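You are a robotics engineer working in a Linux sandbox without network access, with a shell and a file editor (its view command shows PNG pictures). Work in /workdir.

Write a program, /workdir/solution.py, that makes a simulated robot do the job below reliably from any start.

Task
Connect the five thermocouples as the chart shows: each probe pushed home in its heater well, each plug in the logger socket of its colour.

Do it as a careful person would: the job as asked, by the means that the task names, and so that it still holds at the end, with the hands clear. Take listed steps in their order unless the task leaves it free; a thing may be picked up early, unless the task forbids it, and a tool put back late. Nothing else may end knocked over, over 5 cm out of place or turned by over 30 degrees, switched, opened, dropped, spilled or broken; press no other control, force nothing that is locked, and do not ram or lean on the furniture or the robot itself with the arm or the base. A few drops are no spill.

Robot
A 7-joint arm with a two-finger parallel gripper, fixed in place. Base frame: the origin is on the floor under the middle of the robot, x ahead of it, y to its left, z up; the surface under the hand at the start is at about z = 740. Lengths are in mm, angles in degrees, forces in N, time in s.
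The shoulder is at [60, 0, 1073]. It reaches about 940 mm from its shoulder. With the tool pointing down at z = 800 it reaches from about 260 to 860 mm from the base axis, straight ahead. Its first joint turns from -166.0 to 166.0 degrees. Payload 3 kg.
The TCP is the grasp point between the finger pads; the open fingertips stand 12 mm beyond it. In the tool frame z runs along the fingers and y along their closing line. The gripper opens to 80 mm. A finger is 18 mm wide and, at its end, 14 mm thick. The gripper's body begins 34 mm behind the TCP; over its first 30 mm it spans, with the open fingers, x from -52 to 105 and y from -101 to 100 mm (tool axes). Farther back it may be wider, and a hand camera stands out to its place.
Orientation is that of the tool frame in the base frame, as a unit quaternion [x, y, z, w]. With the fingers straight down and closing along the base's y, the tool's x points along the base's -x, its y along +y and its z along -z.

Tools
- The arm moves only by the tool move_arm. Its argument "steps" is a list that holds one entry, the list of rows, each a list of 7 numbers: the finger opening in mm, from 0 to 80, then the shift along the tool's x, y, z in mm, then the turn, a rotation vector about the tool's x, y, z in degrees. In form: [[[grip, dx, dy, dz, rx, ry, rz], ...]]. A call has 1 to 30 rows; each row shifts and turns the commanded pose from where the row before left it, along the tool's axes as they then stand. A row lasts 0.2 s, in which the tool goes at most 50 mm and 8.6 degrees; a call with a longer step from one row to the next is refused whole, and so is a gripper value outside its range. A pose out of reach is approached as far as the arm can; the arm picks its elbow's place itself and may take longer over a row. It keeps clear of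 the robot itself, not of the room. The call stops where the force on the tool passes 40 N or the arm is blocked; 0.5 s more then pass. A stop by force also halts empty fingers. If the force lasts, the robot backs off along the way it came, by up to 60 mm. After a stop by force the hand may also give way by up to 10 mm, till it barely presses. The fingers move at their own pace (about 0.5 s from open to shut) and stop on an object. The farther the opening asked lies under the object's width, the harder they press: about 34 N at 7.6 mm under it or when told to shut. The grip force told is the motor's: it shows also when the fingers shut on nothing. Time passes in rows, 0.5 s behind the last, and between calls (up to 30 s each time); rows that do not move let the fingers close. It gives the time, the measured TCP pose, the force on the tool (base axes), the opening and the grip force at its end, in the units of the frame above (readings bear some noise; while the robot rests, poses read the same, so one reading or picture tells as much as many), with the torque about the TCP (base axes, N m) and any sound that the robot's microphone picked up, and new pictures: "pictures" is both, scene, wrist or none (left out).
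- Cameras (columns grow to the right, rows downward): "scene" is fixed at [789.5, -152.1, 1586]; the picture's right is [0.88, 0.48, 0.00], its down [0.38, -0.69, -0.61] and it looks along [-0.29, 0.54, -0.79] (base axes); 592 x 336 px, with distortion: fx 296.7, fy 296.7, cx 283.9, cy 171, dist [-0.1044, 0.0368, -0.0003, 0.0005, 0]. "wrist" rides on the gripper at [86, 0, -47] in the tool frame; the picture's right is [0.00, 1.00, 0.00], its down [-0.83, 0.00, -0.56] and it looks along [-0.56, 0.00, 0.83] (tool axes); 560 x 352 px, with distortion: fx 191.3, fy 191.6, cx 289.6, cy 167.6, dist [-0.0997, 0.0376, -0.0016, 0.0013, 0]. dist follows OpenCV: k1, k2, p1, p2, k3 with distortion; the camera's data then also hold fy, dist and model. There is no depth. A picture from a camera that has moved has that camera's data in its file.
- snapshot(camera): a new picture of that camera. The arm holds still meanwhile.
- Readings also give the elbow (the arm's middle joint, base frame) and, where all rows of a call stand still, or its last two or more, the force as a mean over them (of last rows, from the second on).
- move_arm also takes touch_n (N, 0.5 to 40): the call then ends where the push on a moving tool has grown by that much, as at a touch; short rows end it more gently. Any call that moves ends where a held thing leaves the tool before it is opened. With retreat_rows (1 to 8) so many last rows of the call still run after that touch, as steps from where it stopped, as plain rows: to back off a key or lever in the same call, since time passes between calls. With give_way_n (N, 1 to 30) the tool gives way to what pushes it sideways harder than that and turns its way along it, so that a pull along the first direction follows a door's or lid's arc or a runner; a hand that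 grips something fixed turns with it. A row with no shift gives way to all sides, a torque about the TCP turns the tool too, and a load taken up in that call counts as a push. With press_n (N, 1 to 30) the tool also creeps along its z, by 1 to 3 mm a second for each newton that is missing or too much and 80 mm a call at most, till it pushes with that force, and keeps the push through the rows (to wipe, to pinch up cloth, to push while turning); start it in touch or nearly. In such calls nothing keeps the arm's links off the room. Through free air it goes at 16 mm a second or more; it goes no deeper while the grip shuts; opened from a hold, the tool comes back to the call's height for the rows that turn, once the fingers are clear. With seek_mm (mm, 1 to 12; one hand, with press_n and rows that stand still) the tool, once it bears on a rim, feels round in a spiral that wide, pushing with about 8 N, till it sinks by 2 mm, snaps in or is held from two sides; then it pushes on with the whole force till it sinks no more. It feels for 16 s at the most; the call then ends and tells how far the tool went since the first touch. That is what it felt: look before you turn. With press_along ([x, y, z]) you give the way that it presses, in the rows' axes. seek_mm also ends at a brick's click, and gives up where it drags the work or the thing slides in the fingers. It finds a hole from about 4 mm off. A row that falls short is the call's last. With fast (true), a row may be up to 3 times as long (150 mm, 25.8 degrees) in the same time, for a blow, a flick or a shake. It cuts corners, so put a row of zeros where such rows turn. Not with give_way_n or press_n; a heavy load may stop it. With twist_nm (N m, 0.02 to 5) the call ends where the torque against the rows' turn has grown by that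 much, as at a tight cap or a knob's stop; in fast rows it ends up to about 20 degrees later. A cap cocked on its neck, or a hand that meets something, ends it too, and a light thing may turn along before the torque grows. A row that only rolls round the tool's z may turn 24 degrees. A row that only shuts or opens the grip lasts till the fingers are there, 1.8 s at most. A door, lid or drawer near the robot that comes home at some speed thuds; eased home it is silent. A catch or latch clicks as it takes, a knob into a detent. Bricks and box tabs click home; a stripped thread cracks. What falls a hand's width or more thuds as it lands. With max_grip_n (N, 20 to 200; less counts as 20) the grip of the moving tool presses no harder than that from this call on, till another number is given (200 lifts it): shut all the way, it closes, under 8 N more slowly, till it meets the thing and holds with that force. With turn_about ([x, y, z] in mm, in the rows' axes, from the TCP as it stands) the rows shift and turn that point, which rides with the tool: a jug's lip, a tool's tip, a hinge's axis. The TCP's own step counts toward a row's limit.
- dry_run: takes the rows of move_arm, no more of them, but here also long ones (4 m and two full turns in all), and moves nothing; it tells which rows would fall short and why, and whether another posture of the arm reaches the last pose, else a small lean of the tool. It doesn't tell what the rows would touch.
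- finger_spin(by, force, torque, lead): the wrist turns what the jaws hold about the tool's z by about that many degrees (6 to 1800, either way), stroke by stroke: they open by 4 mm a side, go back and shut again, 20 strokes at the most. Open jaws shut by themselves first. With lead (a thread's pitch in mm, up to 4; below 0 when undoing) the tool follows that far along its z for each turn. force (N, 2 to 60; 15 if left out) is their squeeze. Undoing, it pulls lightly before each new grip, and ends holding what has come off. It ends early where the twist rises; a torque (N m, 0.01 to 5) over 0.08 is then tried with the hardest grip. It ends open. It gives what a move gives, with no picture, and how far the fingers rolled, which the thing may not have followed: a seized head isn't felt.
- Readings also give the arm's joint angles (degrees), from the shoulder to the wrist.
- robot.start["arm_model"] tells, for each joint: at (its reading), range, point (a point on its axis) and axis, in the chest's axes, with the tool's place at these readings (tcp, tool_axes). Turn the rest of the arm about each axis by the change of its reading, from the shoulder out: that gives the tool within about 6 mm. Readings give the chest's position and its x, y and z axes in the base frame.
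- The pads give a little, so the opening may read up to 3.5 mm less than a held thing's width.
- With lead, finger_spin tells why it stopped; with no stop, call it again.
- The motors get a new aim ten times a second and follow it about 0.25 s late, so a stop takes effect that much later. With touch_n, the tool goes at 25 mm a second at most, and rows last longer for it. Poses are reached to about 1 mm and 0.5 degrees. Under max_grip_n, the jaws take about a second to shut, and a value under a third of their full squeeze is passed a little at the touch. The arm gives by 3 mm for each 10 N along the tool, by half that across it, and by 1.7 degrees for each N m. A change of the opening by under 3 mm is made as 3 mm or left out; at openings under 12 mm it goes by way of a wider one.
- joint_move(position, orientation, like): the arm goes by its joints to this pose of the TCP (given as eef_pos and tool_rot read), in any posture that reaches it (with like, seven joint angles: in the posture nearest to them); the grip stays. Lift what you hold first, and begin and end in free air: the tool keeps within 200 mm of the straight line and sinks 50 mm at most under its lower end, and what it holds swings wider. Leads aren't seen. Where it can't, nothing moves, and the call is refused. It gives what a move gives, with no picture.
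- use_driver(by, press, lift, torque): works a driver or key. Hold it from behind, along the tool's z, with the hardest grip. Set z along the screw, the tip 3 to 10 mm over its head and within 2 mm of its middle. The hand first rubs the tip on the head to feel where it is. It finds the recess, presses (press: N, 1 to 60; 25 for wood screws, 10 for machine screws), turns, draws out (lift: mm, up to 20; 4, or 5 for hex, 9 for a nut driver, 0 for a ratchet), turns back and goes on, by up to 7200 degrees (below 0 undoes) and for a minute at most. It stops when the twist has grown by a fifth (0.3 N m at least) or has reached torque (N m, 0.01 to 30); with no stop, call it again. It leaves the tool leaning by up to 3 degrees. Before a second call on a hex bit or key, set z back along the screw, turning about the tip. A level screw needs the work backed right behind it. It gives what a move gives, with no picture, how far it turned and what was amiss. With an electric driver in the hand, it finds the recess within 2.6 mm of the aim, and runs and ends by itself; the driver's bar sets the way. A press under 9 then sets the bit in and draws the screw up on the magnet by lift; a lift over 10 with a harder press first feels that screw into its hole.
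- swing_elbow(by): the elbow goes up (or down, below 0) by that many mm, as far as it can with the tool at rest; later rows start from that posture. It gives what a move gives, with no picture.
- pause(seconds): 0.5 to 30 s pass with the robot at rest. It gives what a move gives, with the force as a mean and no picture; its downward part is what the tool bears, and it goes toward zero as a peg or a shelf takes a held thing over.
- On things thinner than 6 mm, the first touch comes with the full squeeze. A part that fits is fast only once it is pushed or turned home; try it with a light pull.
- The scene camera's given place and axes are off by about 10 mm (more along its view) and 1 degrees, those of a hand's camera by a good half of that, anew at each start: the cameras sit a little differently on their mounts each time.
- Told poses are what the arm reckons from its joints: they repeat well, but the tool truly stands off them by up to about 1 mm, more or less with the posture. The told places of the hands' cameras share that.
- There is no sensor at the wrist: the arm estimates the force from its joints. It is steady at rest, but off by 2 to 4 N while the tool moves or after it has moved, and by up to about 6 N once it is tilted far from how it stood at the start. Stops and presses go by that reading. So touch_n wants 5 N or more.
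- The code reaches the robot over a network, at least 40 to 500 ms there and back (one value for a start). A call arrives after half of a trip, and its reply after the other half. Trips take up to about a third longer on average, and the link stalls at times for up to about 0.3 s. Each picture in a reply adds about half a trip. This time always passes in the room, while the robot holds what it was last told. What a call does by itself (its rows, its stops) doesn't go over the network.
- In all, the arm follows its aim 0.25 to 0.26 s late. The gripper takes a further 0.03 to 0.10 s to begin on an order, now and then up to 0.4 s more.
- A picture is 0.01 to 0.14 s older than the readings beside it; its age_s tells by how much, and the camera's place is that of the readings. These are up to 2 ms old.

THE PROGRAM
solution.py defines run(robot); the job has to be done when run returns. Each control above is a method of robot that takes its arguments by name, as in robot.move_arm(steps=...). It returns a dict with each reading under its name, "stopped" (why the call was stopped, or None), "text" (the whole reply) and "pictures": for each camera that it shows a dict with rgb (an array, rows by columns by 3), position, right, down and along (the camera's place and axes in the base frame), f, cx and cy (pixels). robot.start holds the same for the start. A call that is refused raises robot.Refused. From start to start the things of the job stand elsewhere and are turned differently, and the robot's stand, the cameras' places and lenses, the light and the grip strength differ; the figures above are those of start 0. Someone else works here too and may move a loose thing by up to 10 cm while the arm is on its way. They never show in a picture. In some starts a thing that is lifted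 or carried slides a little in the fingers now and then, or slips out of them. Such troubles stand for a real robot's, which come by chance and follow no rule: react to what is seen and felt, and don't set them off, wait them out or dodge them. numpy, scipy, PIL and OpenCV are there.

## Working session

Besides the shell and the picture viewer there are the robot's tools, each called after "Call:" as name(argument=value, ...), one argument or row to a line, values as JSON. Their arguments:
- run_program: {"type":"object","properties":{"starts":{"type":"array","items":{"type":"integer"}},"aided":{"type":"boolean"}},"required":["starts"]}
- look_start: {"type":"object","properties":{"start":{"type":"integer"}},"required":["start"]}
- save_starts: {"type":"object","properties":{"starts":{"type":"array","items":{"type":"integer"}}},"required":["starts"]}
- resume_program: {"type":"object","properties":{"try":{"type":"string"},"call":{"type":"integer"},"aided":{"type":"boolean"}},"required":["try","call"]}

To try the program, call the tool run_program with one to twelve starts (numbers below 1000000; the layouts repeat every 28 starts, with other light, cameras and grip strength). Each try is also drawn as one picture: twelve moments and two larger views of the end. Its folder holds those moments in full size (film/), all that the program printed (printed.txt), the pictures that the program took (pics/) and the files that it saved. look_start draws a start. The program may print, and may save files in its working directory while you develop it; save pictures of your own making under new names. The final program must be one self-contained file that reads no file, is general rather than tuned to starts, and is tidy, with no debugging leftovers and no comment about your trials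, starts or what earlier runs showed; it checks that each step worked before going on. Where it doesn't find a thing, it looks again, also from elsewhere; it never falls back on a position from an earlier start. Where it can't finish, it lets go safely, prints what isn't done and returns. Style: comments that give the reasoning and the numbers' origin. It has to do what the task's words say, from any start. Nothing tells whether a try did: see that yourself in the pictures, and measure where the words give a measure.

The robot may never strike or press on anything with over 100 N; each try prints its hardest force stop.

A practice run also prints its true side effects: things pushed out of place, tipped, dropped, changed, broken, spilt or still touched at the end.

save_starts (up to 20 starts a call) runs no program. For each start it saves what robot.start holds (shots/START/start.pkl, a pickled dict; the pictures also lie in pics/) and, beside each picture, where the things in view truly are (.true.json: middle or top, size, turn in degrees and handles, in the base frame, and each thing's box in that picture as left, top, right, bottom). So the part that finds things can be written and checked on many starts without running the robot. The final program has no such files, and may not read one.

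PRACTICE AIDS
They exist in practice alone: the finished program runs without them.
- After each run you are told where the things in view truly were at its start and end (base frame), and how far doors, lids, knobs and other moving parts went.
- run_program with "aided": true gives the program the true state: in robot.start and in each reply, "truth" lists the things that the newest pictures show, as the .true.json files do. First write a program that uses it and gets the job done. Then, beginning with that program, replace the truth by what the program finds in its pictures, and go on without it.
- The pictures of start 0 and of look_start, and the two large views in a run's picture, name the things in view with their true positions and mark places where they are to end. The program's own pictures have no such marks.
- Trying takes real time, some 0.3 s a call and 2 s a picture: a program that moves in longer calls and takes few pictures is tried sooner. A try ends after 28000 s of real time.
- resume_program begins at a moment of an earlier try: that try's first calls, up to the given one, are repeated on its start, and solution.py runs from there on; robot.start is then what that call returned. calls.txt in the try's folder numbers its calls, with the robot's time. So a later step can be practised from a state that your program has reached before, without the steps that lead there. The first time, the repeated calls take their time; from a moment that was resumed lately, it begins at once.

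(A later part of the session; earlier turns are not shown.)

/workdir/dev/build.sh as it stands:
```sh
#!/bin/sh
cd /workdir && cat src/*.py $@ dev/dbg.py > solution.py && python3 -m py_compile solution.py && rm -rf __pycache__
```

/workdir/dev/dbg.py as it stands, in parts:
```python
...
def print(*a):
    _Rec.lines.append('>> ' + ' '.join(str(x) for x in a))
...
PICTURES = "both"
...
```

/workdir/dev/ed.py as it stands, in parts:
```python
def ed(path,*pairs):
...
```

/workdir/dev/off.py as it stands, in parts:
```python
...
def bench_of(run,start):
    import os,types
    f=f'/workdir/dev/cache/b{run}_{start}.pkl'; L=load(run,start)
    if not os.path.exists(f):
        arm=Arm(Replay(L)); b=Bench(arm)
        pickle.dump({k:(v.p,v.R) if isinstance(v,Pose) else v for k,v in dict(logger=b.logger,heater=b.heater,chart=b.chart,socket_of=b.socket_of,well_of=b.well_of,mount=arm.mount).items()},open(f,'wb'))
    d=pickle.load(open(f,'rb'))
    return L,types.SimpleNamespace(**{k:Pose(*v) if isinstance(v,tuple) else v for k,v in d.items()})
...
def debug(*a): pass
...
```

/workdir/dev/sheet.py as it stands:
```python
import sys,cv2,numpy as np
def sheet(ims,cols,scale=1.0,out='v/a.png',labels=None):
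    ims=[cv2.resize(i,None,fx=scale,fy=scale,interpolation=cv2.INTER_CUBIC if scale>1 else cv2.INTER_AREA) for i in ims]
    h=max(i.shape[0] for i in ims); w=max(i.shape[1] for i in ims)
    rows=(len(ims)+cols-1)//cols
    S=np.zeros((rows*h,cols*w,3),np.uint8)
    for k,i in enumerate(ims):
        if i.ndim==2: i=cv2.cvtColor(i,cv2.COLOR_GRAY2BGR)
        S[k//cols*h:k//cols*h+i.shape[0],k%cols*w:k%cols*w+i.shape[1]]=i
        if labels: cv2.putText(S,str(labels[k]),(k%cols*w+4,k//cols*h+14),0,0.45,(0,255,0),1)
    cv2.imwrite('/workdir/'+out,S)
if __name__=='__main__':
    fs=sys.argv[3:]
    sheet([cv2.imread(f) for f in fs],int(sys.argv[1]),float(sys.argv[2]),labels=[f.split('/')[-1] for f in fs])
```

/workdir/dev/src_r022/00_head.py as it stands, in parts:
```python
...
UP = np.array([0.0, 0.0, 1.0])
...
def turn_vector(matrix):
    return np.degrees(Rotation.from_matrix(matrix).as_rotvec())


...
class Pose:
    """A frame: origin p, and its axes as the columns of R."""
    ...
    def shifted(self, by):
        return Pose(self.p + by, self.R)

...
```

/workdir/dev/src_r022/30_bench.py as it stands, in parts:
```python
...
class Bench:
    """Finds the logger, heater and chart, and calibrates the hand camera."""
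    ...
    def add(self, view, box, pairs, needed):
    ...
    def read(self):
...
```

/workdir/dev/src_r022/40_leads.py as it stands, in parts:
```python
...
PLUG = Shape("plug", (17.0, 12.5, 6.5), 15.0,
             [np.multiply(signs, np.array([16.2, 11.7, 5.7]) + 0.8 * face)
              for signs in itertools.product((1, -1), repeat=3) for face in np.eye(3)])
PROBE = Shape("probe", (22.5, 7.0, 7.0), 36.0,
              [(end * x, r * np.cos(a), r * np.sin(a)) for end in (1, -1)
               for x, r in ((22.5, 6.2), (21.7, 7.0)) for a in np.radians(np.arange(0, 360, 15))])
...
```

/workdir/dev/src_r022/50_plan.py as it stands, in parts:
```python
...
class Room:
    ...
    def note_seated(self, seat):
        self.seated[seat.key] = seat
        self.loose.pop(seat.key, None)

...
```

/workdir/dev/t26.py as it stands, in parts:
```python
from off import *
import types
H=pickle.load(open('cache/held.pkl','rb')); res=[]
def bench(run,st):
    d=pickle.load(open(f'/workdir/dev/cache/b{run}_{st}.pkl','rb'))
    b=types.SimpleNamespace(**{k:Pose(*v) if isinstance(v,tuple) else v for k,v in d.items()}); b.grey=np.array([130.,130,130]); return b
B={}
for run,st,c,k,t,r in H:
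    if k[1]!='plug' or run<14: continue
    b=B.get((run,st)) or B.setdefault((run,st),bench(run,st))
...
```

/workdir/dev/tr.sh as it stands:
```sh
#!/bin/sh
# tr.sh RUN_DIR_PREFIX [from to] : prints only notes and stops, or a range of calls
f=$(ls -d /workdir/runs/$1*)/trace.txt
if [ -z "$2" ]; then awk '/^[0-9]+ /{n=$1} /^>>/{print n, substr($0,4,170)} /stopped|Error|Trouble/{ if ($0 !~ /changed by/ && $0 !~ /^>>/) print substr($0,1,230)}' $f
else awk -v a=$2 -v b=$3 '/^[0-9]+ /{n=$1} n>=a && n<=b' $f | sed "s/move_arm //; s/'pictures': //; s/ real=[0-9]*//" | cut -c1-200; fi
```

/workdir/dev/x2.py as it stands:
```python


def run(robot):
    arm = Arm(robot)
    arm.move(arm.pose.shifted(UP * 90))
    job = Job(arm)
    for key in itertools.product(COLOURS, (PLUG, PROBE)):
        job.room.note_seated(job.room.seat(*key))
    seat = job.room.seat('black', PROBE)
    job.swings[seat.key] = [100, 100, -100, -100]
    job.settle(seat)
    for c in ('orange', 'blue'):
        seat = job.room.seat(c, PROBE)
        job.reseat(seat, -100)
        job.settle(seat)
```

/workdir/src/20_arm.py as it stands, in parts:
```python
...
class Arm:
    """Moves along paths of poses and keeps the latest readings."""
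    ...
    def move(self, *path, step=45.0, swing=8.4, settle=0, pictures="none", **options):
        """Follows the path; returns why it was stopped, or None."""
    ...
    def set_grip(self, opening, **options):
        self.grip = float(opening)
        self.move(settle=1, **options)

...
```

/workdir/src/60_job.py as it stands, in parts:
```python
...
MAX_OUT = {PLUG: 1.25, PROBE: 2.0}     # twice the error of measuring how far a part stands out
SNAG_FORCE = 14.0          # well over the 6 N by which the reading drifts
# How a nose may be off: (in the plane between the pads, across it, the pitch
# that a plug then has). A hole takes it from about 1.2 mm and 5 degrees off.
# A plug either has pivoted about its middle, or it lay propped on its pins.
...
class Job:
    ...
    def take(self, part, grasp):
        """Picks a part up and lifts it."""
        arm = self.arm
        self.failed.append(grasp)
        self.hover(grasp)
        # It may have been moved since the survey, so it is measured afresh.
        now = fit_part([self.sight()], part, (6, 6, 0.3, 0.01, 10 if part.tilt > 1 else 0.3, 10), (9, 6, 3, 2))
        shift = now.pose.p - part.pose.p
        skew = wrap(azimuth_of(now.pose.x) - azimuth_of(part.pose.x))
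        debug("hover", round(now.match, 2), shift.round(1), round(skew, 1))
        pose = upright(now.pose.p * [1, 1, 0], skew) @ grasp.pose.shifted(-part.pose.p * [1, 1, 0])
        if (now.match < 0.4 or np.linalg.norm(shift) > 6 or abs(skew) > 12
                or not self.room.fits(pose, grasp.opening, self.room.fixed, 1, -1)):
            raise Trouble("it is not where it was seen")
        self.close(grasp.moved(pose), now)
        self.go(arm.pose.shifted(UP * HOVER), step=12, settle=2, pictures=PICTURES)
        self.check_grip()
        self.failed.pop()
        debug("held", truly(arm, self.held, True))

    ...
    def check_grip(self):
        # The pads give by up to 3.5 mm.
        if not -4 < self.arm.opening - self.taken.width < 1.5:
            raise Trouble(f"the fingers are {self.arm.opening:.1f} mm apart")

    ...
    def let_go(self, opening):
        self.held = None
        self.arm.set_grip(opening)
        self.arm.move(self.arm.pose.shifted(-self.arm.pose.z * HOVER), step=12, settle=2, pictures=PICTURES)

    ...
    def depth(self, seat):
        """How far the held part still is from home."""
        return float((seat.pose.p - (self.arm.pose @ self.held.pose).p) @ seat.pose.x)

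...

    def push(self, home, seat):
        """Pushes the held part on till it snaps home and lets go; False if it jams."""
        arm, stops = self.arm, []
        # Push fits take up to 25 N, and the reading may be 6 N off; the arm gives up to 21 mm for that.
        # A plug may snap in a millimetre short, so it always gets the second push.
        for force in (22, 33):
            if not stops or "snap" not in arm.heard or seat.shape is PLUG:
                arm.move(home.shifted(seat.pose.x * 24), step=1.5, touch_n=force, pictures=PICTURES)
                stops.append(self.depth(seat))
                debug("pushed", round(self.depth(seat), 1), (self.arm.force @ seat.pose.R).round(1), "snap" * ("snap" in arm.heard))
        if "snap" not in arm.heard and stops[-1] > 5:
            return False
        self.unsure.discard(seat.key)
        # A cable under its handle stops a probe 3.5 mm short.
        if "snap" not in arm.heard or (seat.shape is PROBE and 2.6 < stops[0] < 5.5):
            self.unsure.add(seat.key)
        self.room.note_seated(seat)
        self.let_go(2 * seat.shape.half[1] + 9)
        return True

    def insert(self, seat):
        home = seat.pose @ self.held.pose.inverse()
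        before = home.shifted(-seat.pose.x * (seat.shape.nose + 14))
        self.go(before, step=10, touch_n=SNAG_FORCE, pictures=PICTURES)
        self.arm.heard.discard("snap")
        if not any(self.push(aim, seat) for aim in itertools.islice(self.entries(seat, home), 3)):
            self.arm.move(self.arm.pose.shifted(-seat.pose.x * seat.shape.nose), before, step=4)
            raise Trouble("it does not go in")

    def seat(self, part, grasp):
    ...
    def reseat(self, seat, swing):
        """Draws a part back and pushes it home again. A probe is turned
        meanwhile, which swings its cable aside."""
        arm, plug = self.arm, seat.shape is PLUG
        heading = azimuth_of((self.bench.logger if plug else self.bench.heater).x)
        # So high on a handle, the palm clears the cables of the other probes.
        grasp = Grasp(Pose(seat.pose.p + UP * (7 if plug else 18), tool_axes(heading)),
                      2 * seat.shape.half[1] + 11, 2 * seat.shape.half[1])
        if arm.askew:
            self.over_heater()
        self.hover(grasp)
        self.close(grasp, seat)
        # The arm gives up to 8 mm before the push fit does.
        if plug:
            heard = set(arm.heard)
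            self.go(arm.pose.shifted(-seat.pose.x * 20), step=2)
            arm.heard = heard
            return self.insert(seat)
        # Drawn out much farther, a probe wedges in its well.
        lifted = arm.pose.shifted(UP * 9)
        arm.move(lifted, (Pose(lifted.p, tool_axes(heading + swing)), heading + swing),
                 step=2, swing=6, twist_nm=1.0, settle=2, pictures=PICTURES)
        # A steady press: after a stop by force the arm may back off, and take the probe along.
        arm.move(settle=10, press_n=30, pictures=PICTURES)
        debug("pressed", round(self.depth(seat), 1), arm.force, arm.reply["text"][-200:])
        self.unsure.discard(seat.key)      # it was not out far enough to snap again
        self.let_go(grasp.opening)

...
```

```bash
cd /workdir/dev; cat off.py | head -50; grep -n "class Bench" -A32 ../src/30_bench.py | cut -c1-150; grep -n "mount" ../src/*.py | cut -c1-140
```

```text
import sys,pickle,glob,json,time
sys.path.insert(0,'/workdir/dev')
from sheet import sheet
for _f in sorted(glob.glob('/workdir/src/*.py')): exec(compile(open(_f).read(),_f,'exec'))
def load(run,start='*'):
    L=pickle.load(open(glob.glob(f'/workdir/runs/{int(run):03d}_start{start}/log.pkl')[0],'rb'))
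    for _,_,rep in L:
        for p in (rep.get('pictures') or {}).values():
            if 'png' in p: p['rgb']=cv2.imdecode(p['png'],1)
    return L
def wview(rep,mount=None):
    return View(rep['pictures']['wrist'],mount,Pose(rep['eef_pos'],Rotation.from_quat(rep['tool_rot']).as_matrix()),rep['gripper_width'])
def bgr(a): return np.uint8(np.clip(a,0,255))[...,::-1].copy()
class Replay:
    """Feeds logged replies back, to rebuild Arm and Bench offline."""
    class Refused(Exception): pass
    def __init__(s,L): s.L=L; s.start=L[0][2]; s.i=0
    def __getattr__(s,name):
        def call(**kw):
            s.i+=1; assert s.L[s.i][0]==name,(s.i,name,s.L[s.i][0]); return s.L[s.i][2]
        return call
def bench_of(run,start):
    import os,types
    f=f'/workdir/dev/cache/b{run}_{start}.pkl'; L=load(run,start)
    if not os.path.exists(f):
        arm=Arm(Replay(L)); b=Bench(arm)
        pickle.dump({k:(v.p,v.R) if isinstance(v,Pose) else v for k,v in dict(logger=b.logger,heater=b.heater,chart=b.chart,socket_of=b.socket_of,well_of=b.well_of,mount=arm.mount).items()},open(f,'wb'))
    d=pickle.load(open(f,'rb'))
    return L,types.SimpleNamespace(**{k:Pose(*v) if isinstance(v,tuple) else v for k,v in d.items()})
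BGR=dict(black=(0,255,0),yellow=(0,255,255),orange=(0,128,255),blue=(255,128,0),purple=(255,0,200))
def paint(s):
    im=np.zeros(s.rgb.shape)
    for c,e in s.looks.items(): im+=np.nan_to_num(e)[...,None]*BGR[c]
    im+=np.isnan(s.looks['black'])[...,None]*40+np.isnan(s.looks['blue'])[...,None]*40
    return np.uint8(np.clip(im,0,255))
def draw(s,parts=(),cables=(),k=2):
    im=cv2.resize(bgr(s.view.rgb),None,fx=k,fy=k,interpolation=cv2.INTER_CUBIC)
    P=lambda q:np.int32(np.round(((np.clip(q,-999,1999)+.5)*k-.5)*8))
    for p in parts:
        if p is None: continue
        cv2.polylines(im,[P(s.outline(p.shape,p.pose)[1])],True,(0,255,0),1,cv2.LINE_AA,3)
        cv2.polylines(im,[P(s.view.pixels(p.pose.to_world([[p.shape.half[0],0,0],[p.shape.half[0]+p.shape.nose,0,0]])))],False,(0,0,255),1,cv2.LINE_AA,3)
    for c in cables:
        for q in P(s.view.pixels(c)): cv2.circle(im,tuple(map(int,q)),8,(255,255,255),-1,cv2.LINE_AA,3)
    return im
def debug(*a): pass
def truly(*a): return ''
PICTURES='wrist'
def pose_of(r): return Pose(r['eef_pos'],Rotation.from_quat(r['tool_rot']).as_matrix())
def state(run,start,call,n=3):
186:class Bench:
187-    """Finds the logger, heater and chart, and calibrates the hand camera."""
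188-
189-    def __init__(self, arm):
190-        self.arm = arm
191-        for guess in self.guesses():
192-            try:
193-                self.measure(guess)
194-                return
195-            except Trouble as trouble:
196-                print("looking again:", trouble)
197-        raise Trouble("the logger, the heater or the chart was not found")
198-
199-    def guesses(self):
200-        """Rough logger poses: from the first pictures, then from a sweep."""
201-        def spot(view):
202-            return spot_logger(view, SHOULDER, 1000, span(-174, 180, 6), 5.0)
203-
204-        for camera in ("wrist", "scene"):
205-            score, pose = spot(View(self.arm.robot.start["pictures"][camera]))
206-            if score > 0.15:
207-                yield pose
208-        ahead = azimuth_of(self.arm.pose.p - SHOULDER)
209-        for azimuth in ahead + np.array([0, 40, 80, 20, -40, -80]):
210-            high = Pose(SHOULDER + level(azimuth) * 430, tool_axes(azimuth))
211-            score, pose = spot(self.arm.look((high, azimuth)))
212-            if score > 0.15:
213-                yield pose
214-
215-    def look_from(self, frame, eye, swing=0.0, lean=0.0):
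216-        heading = azimuth_of(frame.x) + swing
217-        stop = (camera_pose(frame.at(*eye), heading, lean), heading)
218-        if not self.arm.can_follow(stop):
../src/10_camera.py:4:    """A picture with its camera. mount corrects the told camera pose."""
../src/10_camera.py:6:    def __init__(self, picture, mount=None, tool=None, opening=80.0):
../src/10_camera.py:11:        self.pose = self.told if mount is None else self.told @ mount
../src/20_arm.py:26:        self.mount = Pose(np.zeros(3), np.eye(3))
../src/20_arm.py:116:        return View(picture, self.mount, self.pose, self.opening)
../src/30_bench.py:100:    """Fits the hand camera's mount and both boxes' poses to the holes seen.
../src/30_bench.py:108:        mount, boxes = unpack(v)
../src/30_bench.py:111:            view.pose = view.told @ mount
../src/30_bench.py:116:    # Priors: the mount is off by about 6 mm and 0.6 degrees, the table by
../src/30_bench.py:121:    mount, boxes = unpack(fit.x)
../src/30_bench.py:122:    return mount, *boxes, float(np.median(np.abs(misfit(fit.x))))
../src/30_bench.py:231:        # Turning the hand between views parts the mount's error from the boxes' places.
../src/30_bench.py:239:        high.pose = high.told @ self.arm.mount
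../src/30_bench.py:256:            mount, logger, heater, misfit = adjust(self.sightings, self.logger, self.heater)
../src/30_bench.py:259:            self.arm.mount, self.logger, self.heater, self.misfit = mount, logger, heater, misfit
```

```bash
cd /workdir/dev; cat > mkres.py <<'EOF'
from off import *
L,b=bench_of(int(sys.argv[1]),int(sys.argv[2]))
s=', '.join('%s=%s'%(k,'Pose(%r,np.array(%r))'%(v.p.tolist(),v.R.tolist()) if isinstance(v,Pose) else repr({a:int(c) for a,c in v.items()})) for k,v in vars(b).items())
open('pre.py','w').write('\n\nimport types\ndef Bench(arm):\n    b = types.SimpleNamespace(%s)\n    arm.mount = b.mount\n    return b\n'%s)
EOF
python3 mkres.py 22 20 && sed -i '/arm.move(arm.pose.shifted(UP \* 90))/d' x2.py && ./build.sh dev/pre.py dev/x2.py && echo ok
```

```text
ok
```

Call:
resume_program(
  try="022_start20",
  call=332,
  aided=true,
)

```text
start 20: the program ran to its end; ended at 1192 s after 47 calls; force stops 0; side effects: none; picture: runs/024_start20/film.png
truly, at the start (base frame, mm): yellow thermocouple lead middle [631.0, -6.0, 741.0]; thermocouple plug middle [709.0, 105.0, 746.0], turned -44.0 degrees; thermocouple probe middle [744.0, 78.0, 747.0], turned -44.0 degrees; black thermocouple lead middle [268.0, 380.0, 742.0]; thermocouple plug middle [363.0, 479.0, 746.0], turned -35.0 degrees; thermocouple probe middle [330.0, 508.0, 747.0], turned -35.0 degrees; blue thermocouple lead middle [367.0, 609.0, 742.0]; thermocouple plug middle [430.0, 730.0, 746.0], turned -19.0 degrees; thermocouple probe middle [390.0, 749.0, 747.0], turned -19.0 degrees; purple thermocouple lead middle [633.0, 134.0, 742.0]; thermocouple plug middle [682.0, 261.0, 746.0], turned -30.0 degrees; thermocouple probe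 middle [722.0, 244.0, 747.0], turned -30.0 degrees; orange thermocouple lead middle [330.0, 550.0, 744.0]; thermocouple plug middle [464.0, 586.0, 746.0], turned -49.0 degrees; thermocouple probe middle [439.0, 623.0, 747.0], turned -49.0 degrees
truly, at the end (base frame, mm): yellow thermocouple lead middle [535.0, 344.0, 812.0]; thermocouple plug middle [432.0, 395.0, 776.0], turned -45.0 degrees; thermocouple probe middle [633.0, 404.0, 837.0], turned 133.0 degrees; black thermocouple lead middle [447.0, 445.0, 804.0]; thermocouple plug middle [465.0, 362.0, 776.0], turned -45.0 degrees; thermocouple probe middle [544.0, 493.0, 837.0], turned -85.0 degrees; blue thermocouple lead middle [557.0, 361.0, 825.0]; thermocouple plug middle [498.0, 328.0, 776.0], turned -45.0 degrees; thermocouple probe middle [663.0, 374.0, 837.0], turned 47.0 degrees; purple thermocouple lead middle [587.0, 326.0, 820.0]; thermocouple plug middle [531.0, 295.0, 776.0], turned -45.0 degrees; thermocouple probe middle [573.0, 463.0, 837.0], turned 134.0 degrees; orange thermocouple lead middle [550.0, 370.0, 823.0]; thermocouple plug middle [564.0, 262.0, 776.0], turned -45.0 degrees; thermocouple probe middle [603.0, 434.0, 837.0], turned 125.0 degrees; wiring chart middle [804.0, 620.0, 873.0], turned -44.0 degrees
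>> out 0.0 T[ 0  0 -2] y47.0 t0 real 291
```

```bash
cd /workdir/dev; ./tr.sh 024_start20 | cut -c1-200; grep -E "press_n|twist" ../runs/024_start20/trace.txt | cut -c1-220
```

```text
 out 3.5 T[-3  1 -2] y171.0 t1
6 pressed 7.2 [-17.1 -11.9  30.6] lbow: [244.0, 183.0, 1272.1]
9 out 9.0 T[-10   0  -2] y-89.0 t1
15 pressed -7.3 [-17.1  -9.6  30.3] lbow: [246.0, 185.9, 1266.0]
18 out 3.0 T[-3  0 -2] y17.0 t1
24 pressed -3.3 [-14.  -15.6  29.4] bow: [182.8, 246.1, 1248.0]
27 out 0.0 T[ 0  0 -2] y-85.0 t0
33 pressed -5.8 [-10.5 -11.   28.3]  236.0, 1240.9]
36 out -0.2 T[ 0  1 -2] y125.0 t0
44 pressed -0.2 [-10.  -11.2  19.2] bow: [246.9, 215.1, 1233.0]
47 out 0.0 T[ 0  0 -2] y47.0 t0
5 move_arm n=27 {'pictures': 'both', 'twist_nm': 1.0} t=1055.0 real=33 p=[543.5, 494.6, 876.9] F=[-6.0, -0.5, -0.9] w=13.8 q=[44, 37, 1, 92, 0, 49, -99]  
6 move_arm n=10 {'pictures': 'both', 'press_n': 30} t=1057.9 real=40 p=[543.8, 495.1, 876.6] F=[-17.1, -11.9, 30.6] w=13.8 q=[44, 37, 1, 93, -1, 48, -98]  
14 move_arm n=27 {'pictures': 'both', 'twist_nm': 1.0} t=1084.5 real=86 p=[542.3, 494.7, 873.6] F=[-4.6, 2.1, -5.7] w=13.8 q=[44, 38, 1, 92, -1, 49, -98]  
15 move_arm n=10 {'pictures': 'both', 'press_n': 30} t=1087.5 real=94 p=[542.3, 495.3, 864.0] F=[-17.1, -9.6, 30.3] w=13.8 q=[44, 39, 1, 93, -1, 47, -98]  
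23 move_arm n=27 {'pictures': 'both', 'twist_nm': 1.0} t=1113.7 real=135 p=[545.5, 493.1, 878.0] F=[-3.1, -5.6, 0.0] w=13.4 q=[73, 44, -34, 91, 28, 54, 84]  
24 move_arm n=10 {'pictures': 'both', 'press_n': 30} t=1116.7 real=142 p=[545.3, 492.7, 866.0] F=[-14.0, -15.6, 29.4] w=13.4 q=[72, 44, -33, 91, 29, 52, 83]  
32 move_arm n=27 {'pictures': 'both', 'twist_nm': 1.0} t=1143.3 real=201 p=[604.5, 433.9, 877.5] F=[-0.4, -4.1, -0.2] w=13.9 q=[68, 45, -36, 90, 31, 55, 76]  
33 move_arm n=10 {'pictures': 'both', 'press_n': 30} t=1146.3 real=214 p=[604.7, 433.8, 863.7] F=[-10.5, -11.0, 28.3] w=13.4 q=[67, 46, -35, 90, 32, 53, 75] snap 
43 move_arm n=27 {'pictures': 'both', 'twist_nm': 1.0} t=1177.4 real=269 p=[664.5, 373.7, 879.4] F=[-1.7, -5.8, 0.1] w=13.0 q=[58, 47, -35, 85, 30, 57, 70]  
44 move_arm n=10 {'pictures': 'both', 'press_n': 30} t=1180.5 real=278 p=[664.6, 373.7, 868.6] F=[-10.0, -11.2, 19.2] w=13.0 q=[58, 48, -34, 85, 30, 55, 70]  
```

```bash
cd /workdir/dev; cat > x3.py <<'EOF'


def run(robot):
    arm = Arm(robot)
    arm.grip = 0.0
    print(arm.move(settle=15, press_n=30, give_way_n=4, pictures="both"), [t['centre'] for t in arm.reply.get('truth') or [] if 'probe' in t['name']])
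    print(arm.move(settle=3))
    arm.set_grip(23, pictures="both")
    print([t['centre'] for t in arm.reply['truth'] if 'probe' in t['name']])
EOF
./build.sh dev/pre.py dev/x3.py; sed -n 335,338p ../runs/024_start20/calls.txt; head -2 ../runs/024_start20/calls.txt
```

```text
335 1047.4 s move_arm
336 1048.5 s move_arm
337 1055.0 s move_arm
338 1057.9 s move_arm
1 6.1 s dry_run
2 8.6 s move_arm
```

Call:
resume_program(
  try="024_start20",
  call=337,
  aided=true,
)

```text
start 20: the program ran to its end; ended at 1063 s after 3 calls; force stops 0; side effects: tc black lead is still touched; picture: runs/025_start20/film.png
truly, at the start (base frame, mm): yellow thermocouple lead middle [631.0, -6.0, 741.0]; thermocouple plug middle [709.0, 105.0, 746.0], turned -44.0 degrees; thermocouple probe middle [744.0, 78.0, 747.0], turned -44.0 degrees; black thermocouple lead middle [268.0, 380.0, 742.0]; thermocouple plug middle [363.0, 479.0, 746.0], turned -35.0 degrees; thermocouple probe middle [330.0, 508.0, 747.0], turned -35.0 degrees; blue thermocouple lead middle [367.0, 609.0, 742.0]; thermocouple plug middle [430.0, 730.0, 746.0], turned -19.0 degrees; thermocouple probe middle [390.0, 749.0, 747.0], turned -19.0 degrees; purple thermocouple lead middle [633.0, 134.0, 742.0]; thermocouple plug middle [682.0, 261.0, 746.0], turned -30.0 degrees; thermocouple probe middle [722.0, 244.0, 747.0], turned -30.0 degrees; orange thermocouple lead middle [330.0, 550.0, 744.0]; thermocouple plug middle [464.0, 586.0, 746.0], turned -49.0 degrees; thermocouple probe middle [439.0, 623.0, 747.0], turned -49.0 degrees
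truly, at the end (base frame, mm): yellow thermocouple lead middle [534.0, 341.0, 814.0]; thermocouple plug middle [432.0, 395.0, 776.0], turned -45.0 degrees; thermocouple probe middle [633.0, 404.0, 837.0], turned 134.0 degrees; black thermocouple lead middle [455.0, 449.0, 803.0]; thermocouple plug middle [465.0, 362.0, 776.0], turned -45.0 degrees; thermocouple probe middle [544.0, 493.0, 837.0], turned -90.0 degrees; blue thermocouple lead middle [549.0, 356.0, 831.0]; thermocouple plug middle [498.0, 328.0, 776.0], turned -45.0 degrees; thermocouple probe middle [663.0, 374.0, 837.0], turned 146.0 degrees; purple thermocouple lead middle [590.0, 324.0, 833.0]; thermocouple plug middle [531.0, 295.0, 776.0], turned -45.0 degrees; thermocouple probe middle [574.0, 463.0, 837.0], turned 135.0 degrees; orange thermocouple lead middle [536.0, 367.0, 829.0]; thermocouple plug middle [564.0, 262.0, 776.0], turned -45.0 degrees; thermocouple probe middle [603.0, 433.0, 841.0], turned -125.0 degrees; wiring chart middle [804.0, 620.0, 873.0], turned -44.0 degrees
>> [[633.0, 404.0, 837.0], [544.0, 493.0, 837.0], [663.0, 374.0, 837.0], [574.0, 463.0, 837.0], [603.0, 433.0, 841.0]] real 20
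```

```bash
cd /workdir/dev; cat $(ls -d ../runs/0*_start20 | tail -1)/trace.txt | cut -c1-260
```

```text
1 move_arm n=15 {'pictures': 'both', 'press_n': 30, 'give_way_n': 4} t=1058.9 real=10 p=[543.1, 494.7, 866.0] F=[-1.8, -0.9, 28.6] w=13.8 q=[44, 38, 1, 94, -1, 46, -98]  
>> None [[633.0, 404.0, 837.0], [544.0, 493.0, 837.0], [663.0, 374.0, 837.0], [574.0, 463.0, 837.0], [603.0, 433.0, 841.0]]
2 move_arm n=3 {} t=1060.6 real=14 p=[543.0, 494.6, 866.0] F=[-2.0, -1.1, 28.8] w=13.8 q=[44, 38, 1, 94, -1, 46, -98]  
>> None
3 move_arm n=1 {'pictures': 'both'} t=1062.6 real=20 p=[543.1, 494.6, 866.2] F=[0.2, 0.0, 1.8] w=22.7 q=[44, 38, 1, 94, -1, 46, -98]  
>> [[633.0, 404.0, 837.0], [544.0, 493.0, 837.0], [663.0, 374.0, 837.0], [574.0, 463.0, 837.0], [603.0, 433.0, 841.0]]
```

```bash
cd /workdir/dev; cat > x3.py <<'EOF'


def run(robot):
    arm = Arm(robot)
    arm.grip = 0.0
    P = lambda: [(t['centre'], t['tilt']) for t in arm.reply.get('truth') or [] if 'probe' in t['name'] and t['centre'][2] > 800]
    R0 = arm.pose.R
    print(arm.pose.p, arm.force, P())
    print(arm.move(settle=12, press_n=30, give_way_n=4, press_along=(-UP @ arm.pose.R).tolist(), pictures="both"), P(), turn_vector(R0.T @ arm.pose.R))
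    arm.set_grip(23, pictures="both")
    print(P())
EOF
./build.sh dev/pre.py dev/x3.py
```

```text
(no output)
```

Call:
resume_program(
  try="022_start20",
  call=259,
  aided=true,
)

```text
start 20: the program ran to its end; ended at 836 s after 2 calls; force stops 0; side effects: tc yellow lead is still touched; picture: runs/026_start20/film.png
truly, at the start (base frame, mm): yellow thermocouple lead middle [631.0, -6.0, 741.0]; thermocouple plug middle [709.0, 105.0, 746.0], turned -44.0 degrees; thermocouple probe middle [744.0, 78.0, 747.0], turned -44.0 degrees; black thermocouple lead middle [268.0, 380.0, 742.0]; thermocouple plug middle [363.0, 479.0, 746.0], turned -35.0 degrees; thermocouple probe middle [330.0, 508.0, 747.0], turned -35.0 degrees; blue thermocouple lead middle [367.0, 609.0, 742.0]; thermocouple plug middle [430.0, 730.0, 746.0], turned -19.0 degrees; thermocouple probe middle [390.0, 749.0, 747.0], turned -19.0 degrees; purple thermocouple lead middle [633.0, 134.0, 742.0]; thermocouple plug middle [682.0, 261.0, 746.0], turned -30.0 degrees; thermocouple probe middle [722.0, 244.0, 747.0], turned -30.0 degrees; orange thermocouple lead middle [330.0, 550.0, 744.0]; thermocouple plug middle [464.0, 586.0, 746.0], turned -49.0 degrees; thermocouple probe middle [439.0, 623.0, 747.0], turned -49.0 degrees
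truly, at the end (base frame, mm): yellow thermocouple lead middle [536.0, 347.0, 815.0]; thermocouple plug middle [432.0, 395.0, 776.0], turned -45.0 degrees; thermocouple probe middle [633.0, 404.0, 837.0], turned 133.0 degrees; black thermocouple lead middle [289.0, 323.0, 743.0]; thermocouple plug middle [465.0, 362.0, 776.0], turned -45.0 degrees; thermocouple probe middle [199.0, 491.0, 747.0], turned -6.0 degrees; blue thermocouple lead middle [552.0, 360.0, 826.0]; thermocouple plug middle [498.0, 328.0, 776.0], turned -45.0 degrees; thermocouple probe middle [663.0, 374.0, 837.0], turned 146.0 degrees; purple thermocouple lead middle [561.0, 162.0, 749.0]; thermocouple plug middle [531.0, 295.0, 776.0], turned -45.0 degrees; thermocouple probe middle [722.0, 244.0, 747.0], turned -39.0 degrees; orange thermocouple lead middle [554.0, 368.0, 826.0]; thermocouple plug middle [564.0, 262.0, 776.0], turned -45.0 degrees; thermocouple probe middle [603.0, 433.0, 840.0], turned 135.0 degrees; wiring chart middle [804.0, 620.0, 873.0], turned -44.0 degrees
>> [([633.0, 404.0, 837.0], 0), ([663.0, 374.0, 837.0], 0), ([603.0, 433.0, 840.0], 0)] real 23
```

```bash
cd /workdir/dev; cat $(ls -d ../runs/0*_start20 | tail -1)/trace.txt | cut -c1-300
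```

```text
>> [598.2 427.3 859.1] [-3.8  0.8  7.6] [([633.0, 404.0, 837.0], 0), ([663.0, 374.0, 837.0], 0), ([604.0, 434.0, 840.0], 1)]
1 move_arm n=12 {'pictures': 'both', 'press_n': 30, 'give_way_n': 4, 'press_along': [0.7105998570221618, -0.0018457139143432943, 0.7035939429388446]} t=833.2 real=10 p=[598.0, 427.4, 857.8] F=[-3.7, 0.4, 28.4] w=12.5 q=[26, 39, 11, 119, -5, -24, -7]  
>> None [([633.0, 404.0, 837.0], 0), ([663.0, 374.0, 837.0], 0), ([603.0, 434.0, 839.0], 1)] [ 0.33118462 -0.76481875 -0.28225181]
2 move_arm n=1 {'pictures': 'both'} t=835.9 real=23 p=[598.0, 427.2, 858.7] F=[-0.9, 2.6, 1.1] w=22.6 q=[26, 39, 11, 120, -5, -24, -7]  
>> [([633.0, 404.0, 837.0], 0), ([663.0, 374.0, 837.0], 0), ([603.0, 433.0, 840.0], 0)]
```

```bash
cd /workdir/dev; cat > p1.py <<'EOF'
import re
f='/workdir/src/60_job.py'; s=open(f).read()
a=s.index('    def push(self, home, seat):'); b=s.index('    def insert(self, seat):')
s=s[:a]+'''    def press_down(self):
        """Presses a probe home. Under a downward push the arm bends outward,
        which wedges a probe in its well unless the hand gives way."""
        self.arm.move(settle=15, press_n=HOME_FORCE, give_way_n=4, press_along=(-UP @ self.arm.pose.R).tolist())
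        debug("pressed", self.arm.pose.p[2], self.arm.force, "snap" * ("snap" in self.arm.heard))

    def push(self, home, seat):
        """Pushes the held part on till it snaps home and lets go; False if it jams."""
        arm = self.arm
        beyond = home.shifted(seat.pose.x * 24)      # the arm gives up to 21 mm under the full push
        bears = arm.move(beyond, step=1.5, touch_n=22, pictures=PICTURES)
        short = self.depth(seat)
        debug("pushed", round(short, 1), (self.arm.force @ seat.pose.R).round(1), "snap" * ("snap" in arm.heard))
        # A part may snap in a millimetre short, so it gets the full force in any case.
        if seat.shape is PLUG:
            arm.move(beyond, step=1.5, touch_n=HOME_FORCE + 2)
            debug("pushed", round(self.depth(seat), 1), (self.arm.force @ seat.pose.R).round(1), "snap" * ("snap" in arm.heard))
        elif bears:
            self.press_down()
        if "snap" not in arm.heard and self.depth(seat) > 5:
            return False
        self.unsure.discard(seat.key)
        # A cable under its handle stops a probe 3.5 mm short.
        if "snap" not in arm.heard or (seat.shape is PROBE and 2.6 < short < 5.5 and self.depth(seat) > short - 2.5):
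            self.unsure.add(seat.key)
        self.room.note_seated(seat)
        self.let_go(2 * seat.shape.half[1] + 9)
        return True

'''+s[b:]
open(f,'w').write(s)
from ed import ed
ed('60','''        # A steady press: after a stop by force the arm may back off, and take the probe along.
        arm.move(settle=10, press_n=30, pictures=PICTURES)
        debug("pressed", round(self.depth(seat), 1), arm.force, arm.reply["text"][-200:])
''','''        self.check_grip()
        self.press_down()
''','''SNAG_FORCE = 14.0          # well over the 6 N by which the reading drifts
''','''SNAG_FORCE = 14.0          # well over the 6 N by which the reading drifts
HOME_FORCE = 31.0          # the 25 N of the tightest push fit, and that drift
''')
EOF
python3 p1.py && ./build.sh && cat sm.sh
```

```text
#!/bin/sh
# short summary of a run: only steps and troubles
for d in /workdir/runs/$1*; do [ -n "$2" ] && [ "${d##*_start}" != "$2" ] && continue; printf "\n--- ${d##*/}"; awk '/^[0-9]+ /{n=$1} /^>>/{ if ($2=="entered") e++; else if ($2=="==") {sub(/ y[-0-9.]* t90/,""); sub(/ free 200.0/,""); printf "\n%d %s", n, substr($0,7,100)} else if ($2=="pushed") {printf " | e%d %s", e, ($NF=="snap")?"snap":"NOSNAP"; e=0} else if ($2=="out") printf " out %s",$3; else if ($2!="held" && $2!="hover" && $2!="outward" && $2!="inspect" && !($2=="well" && $5=="0")) printf " | %d %s", n, substr($0,4,90)}' $d/trace.txt | sed 's/  */ /g; s/\. / /g; s/\.\]/]/g; s/\[ /[/g; s/ T\[-*[012] -*[012] -*[012]\]//; s/\.0 / /g'; done; echo
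```

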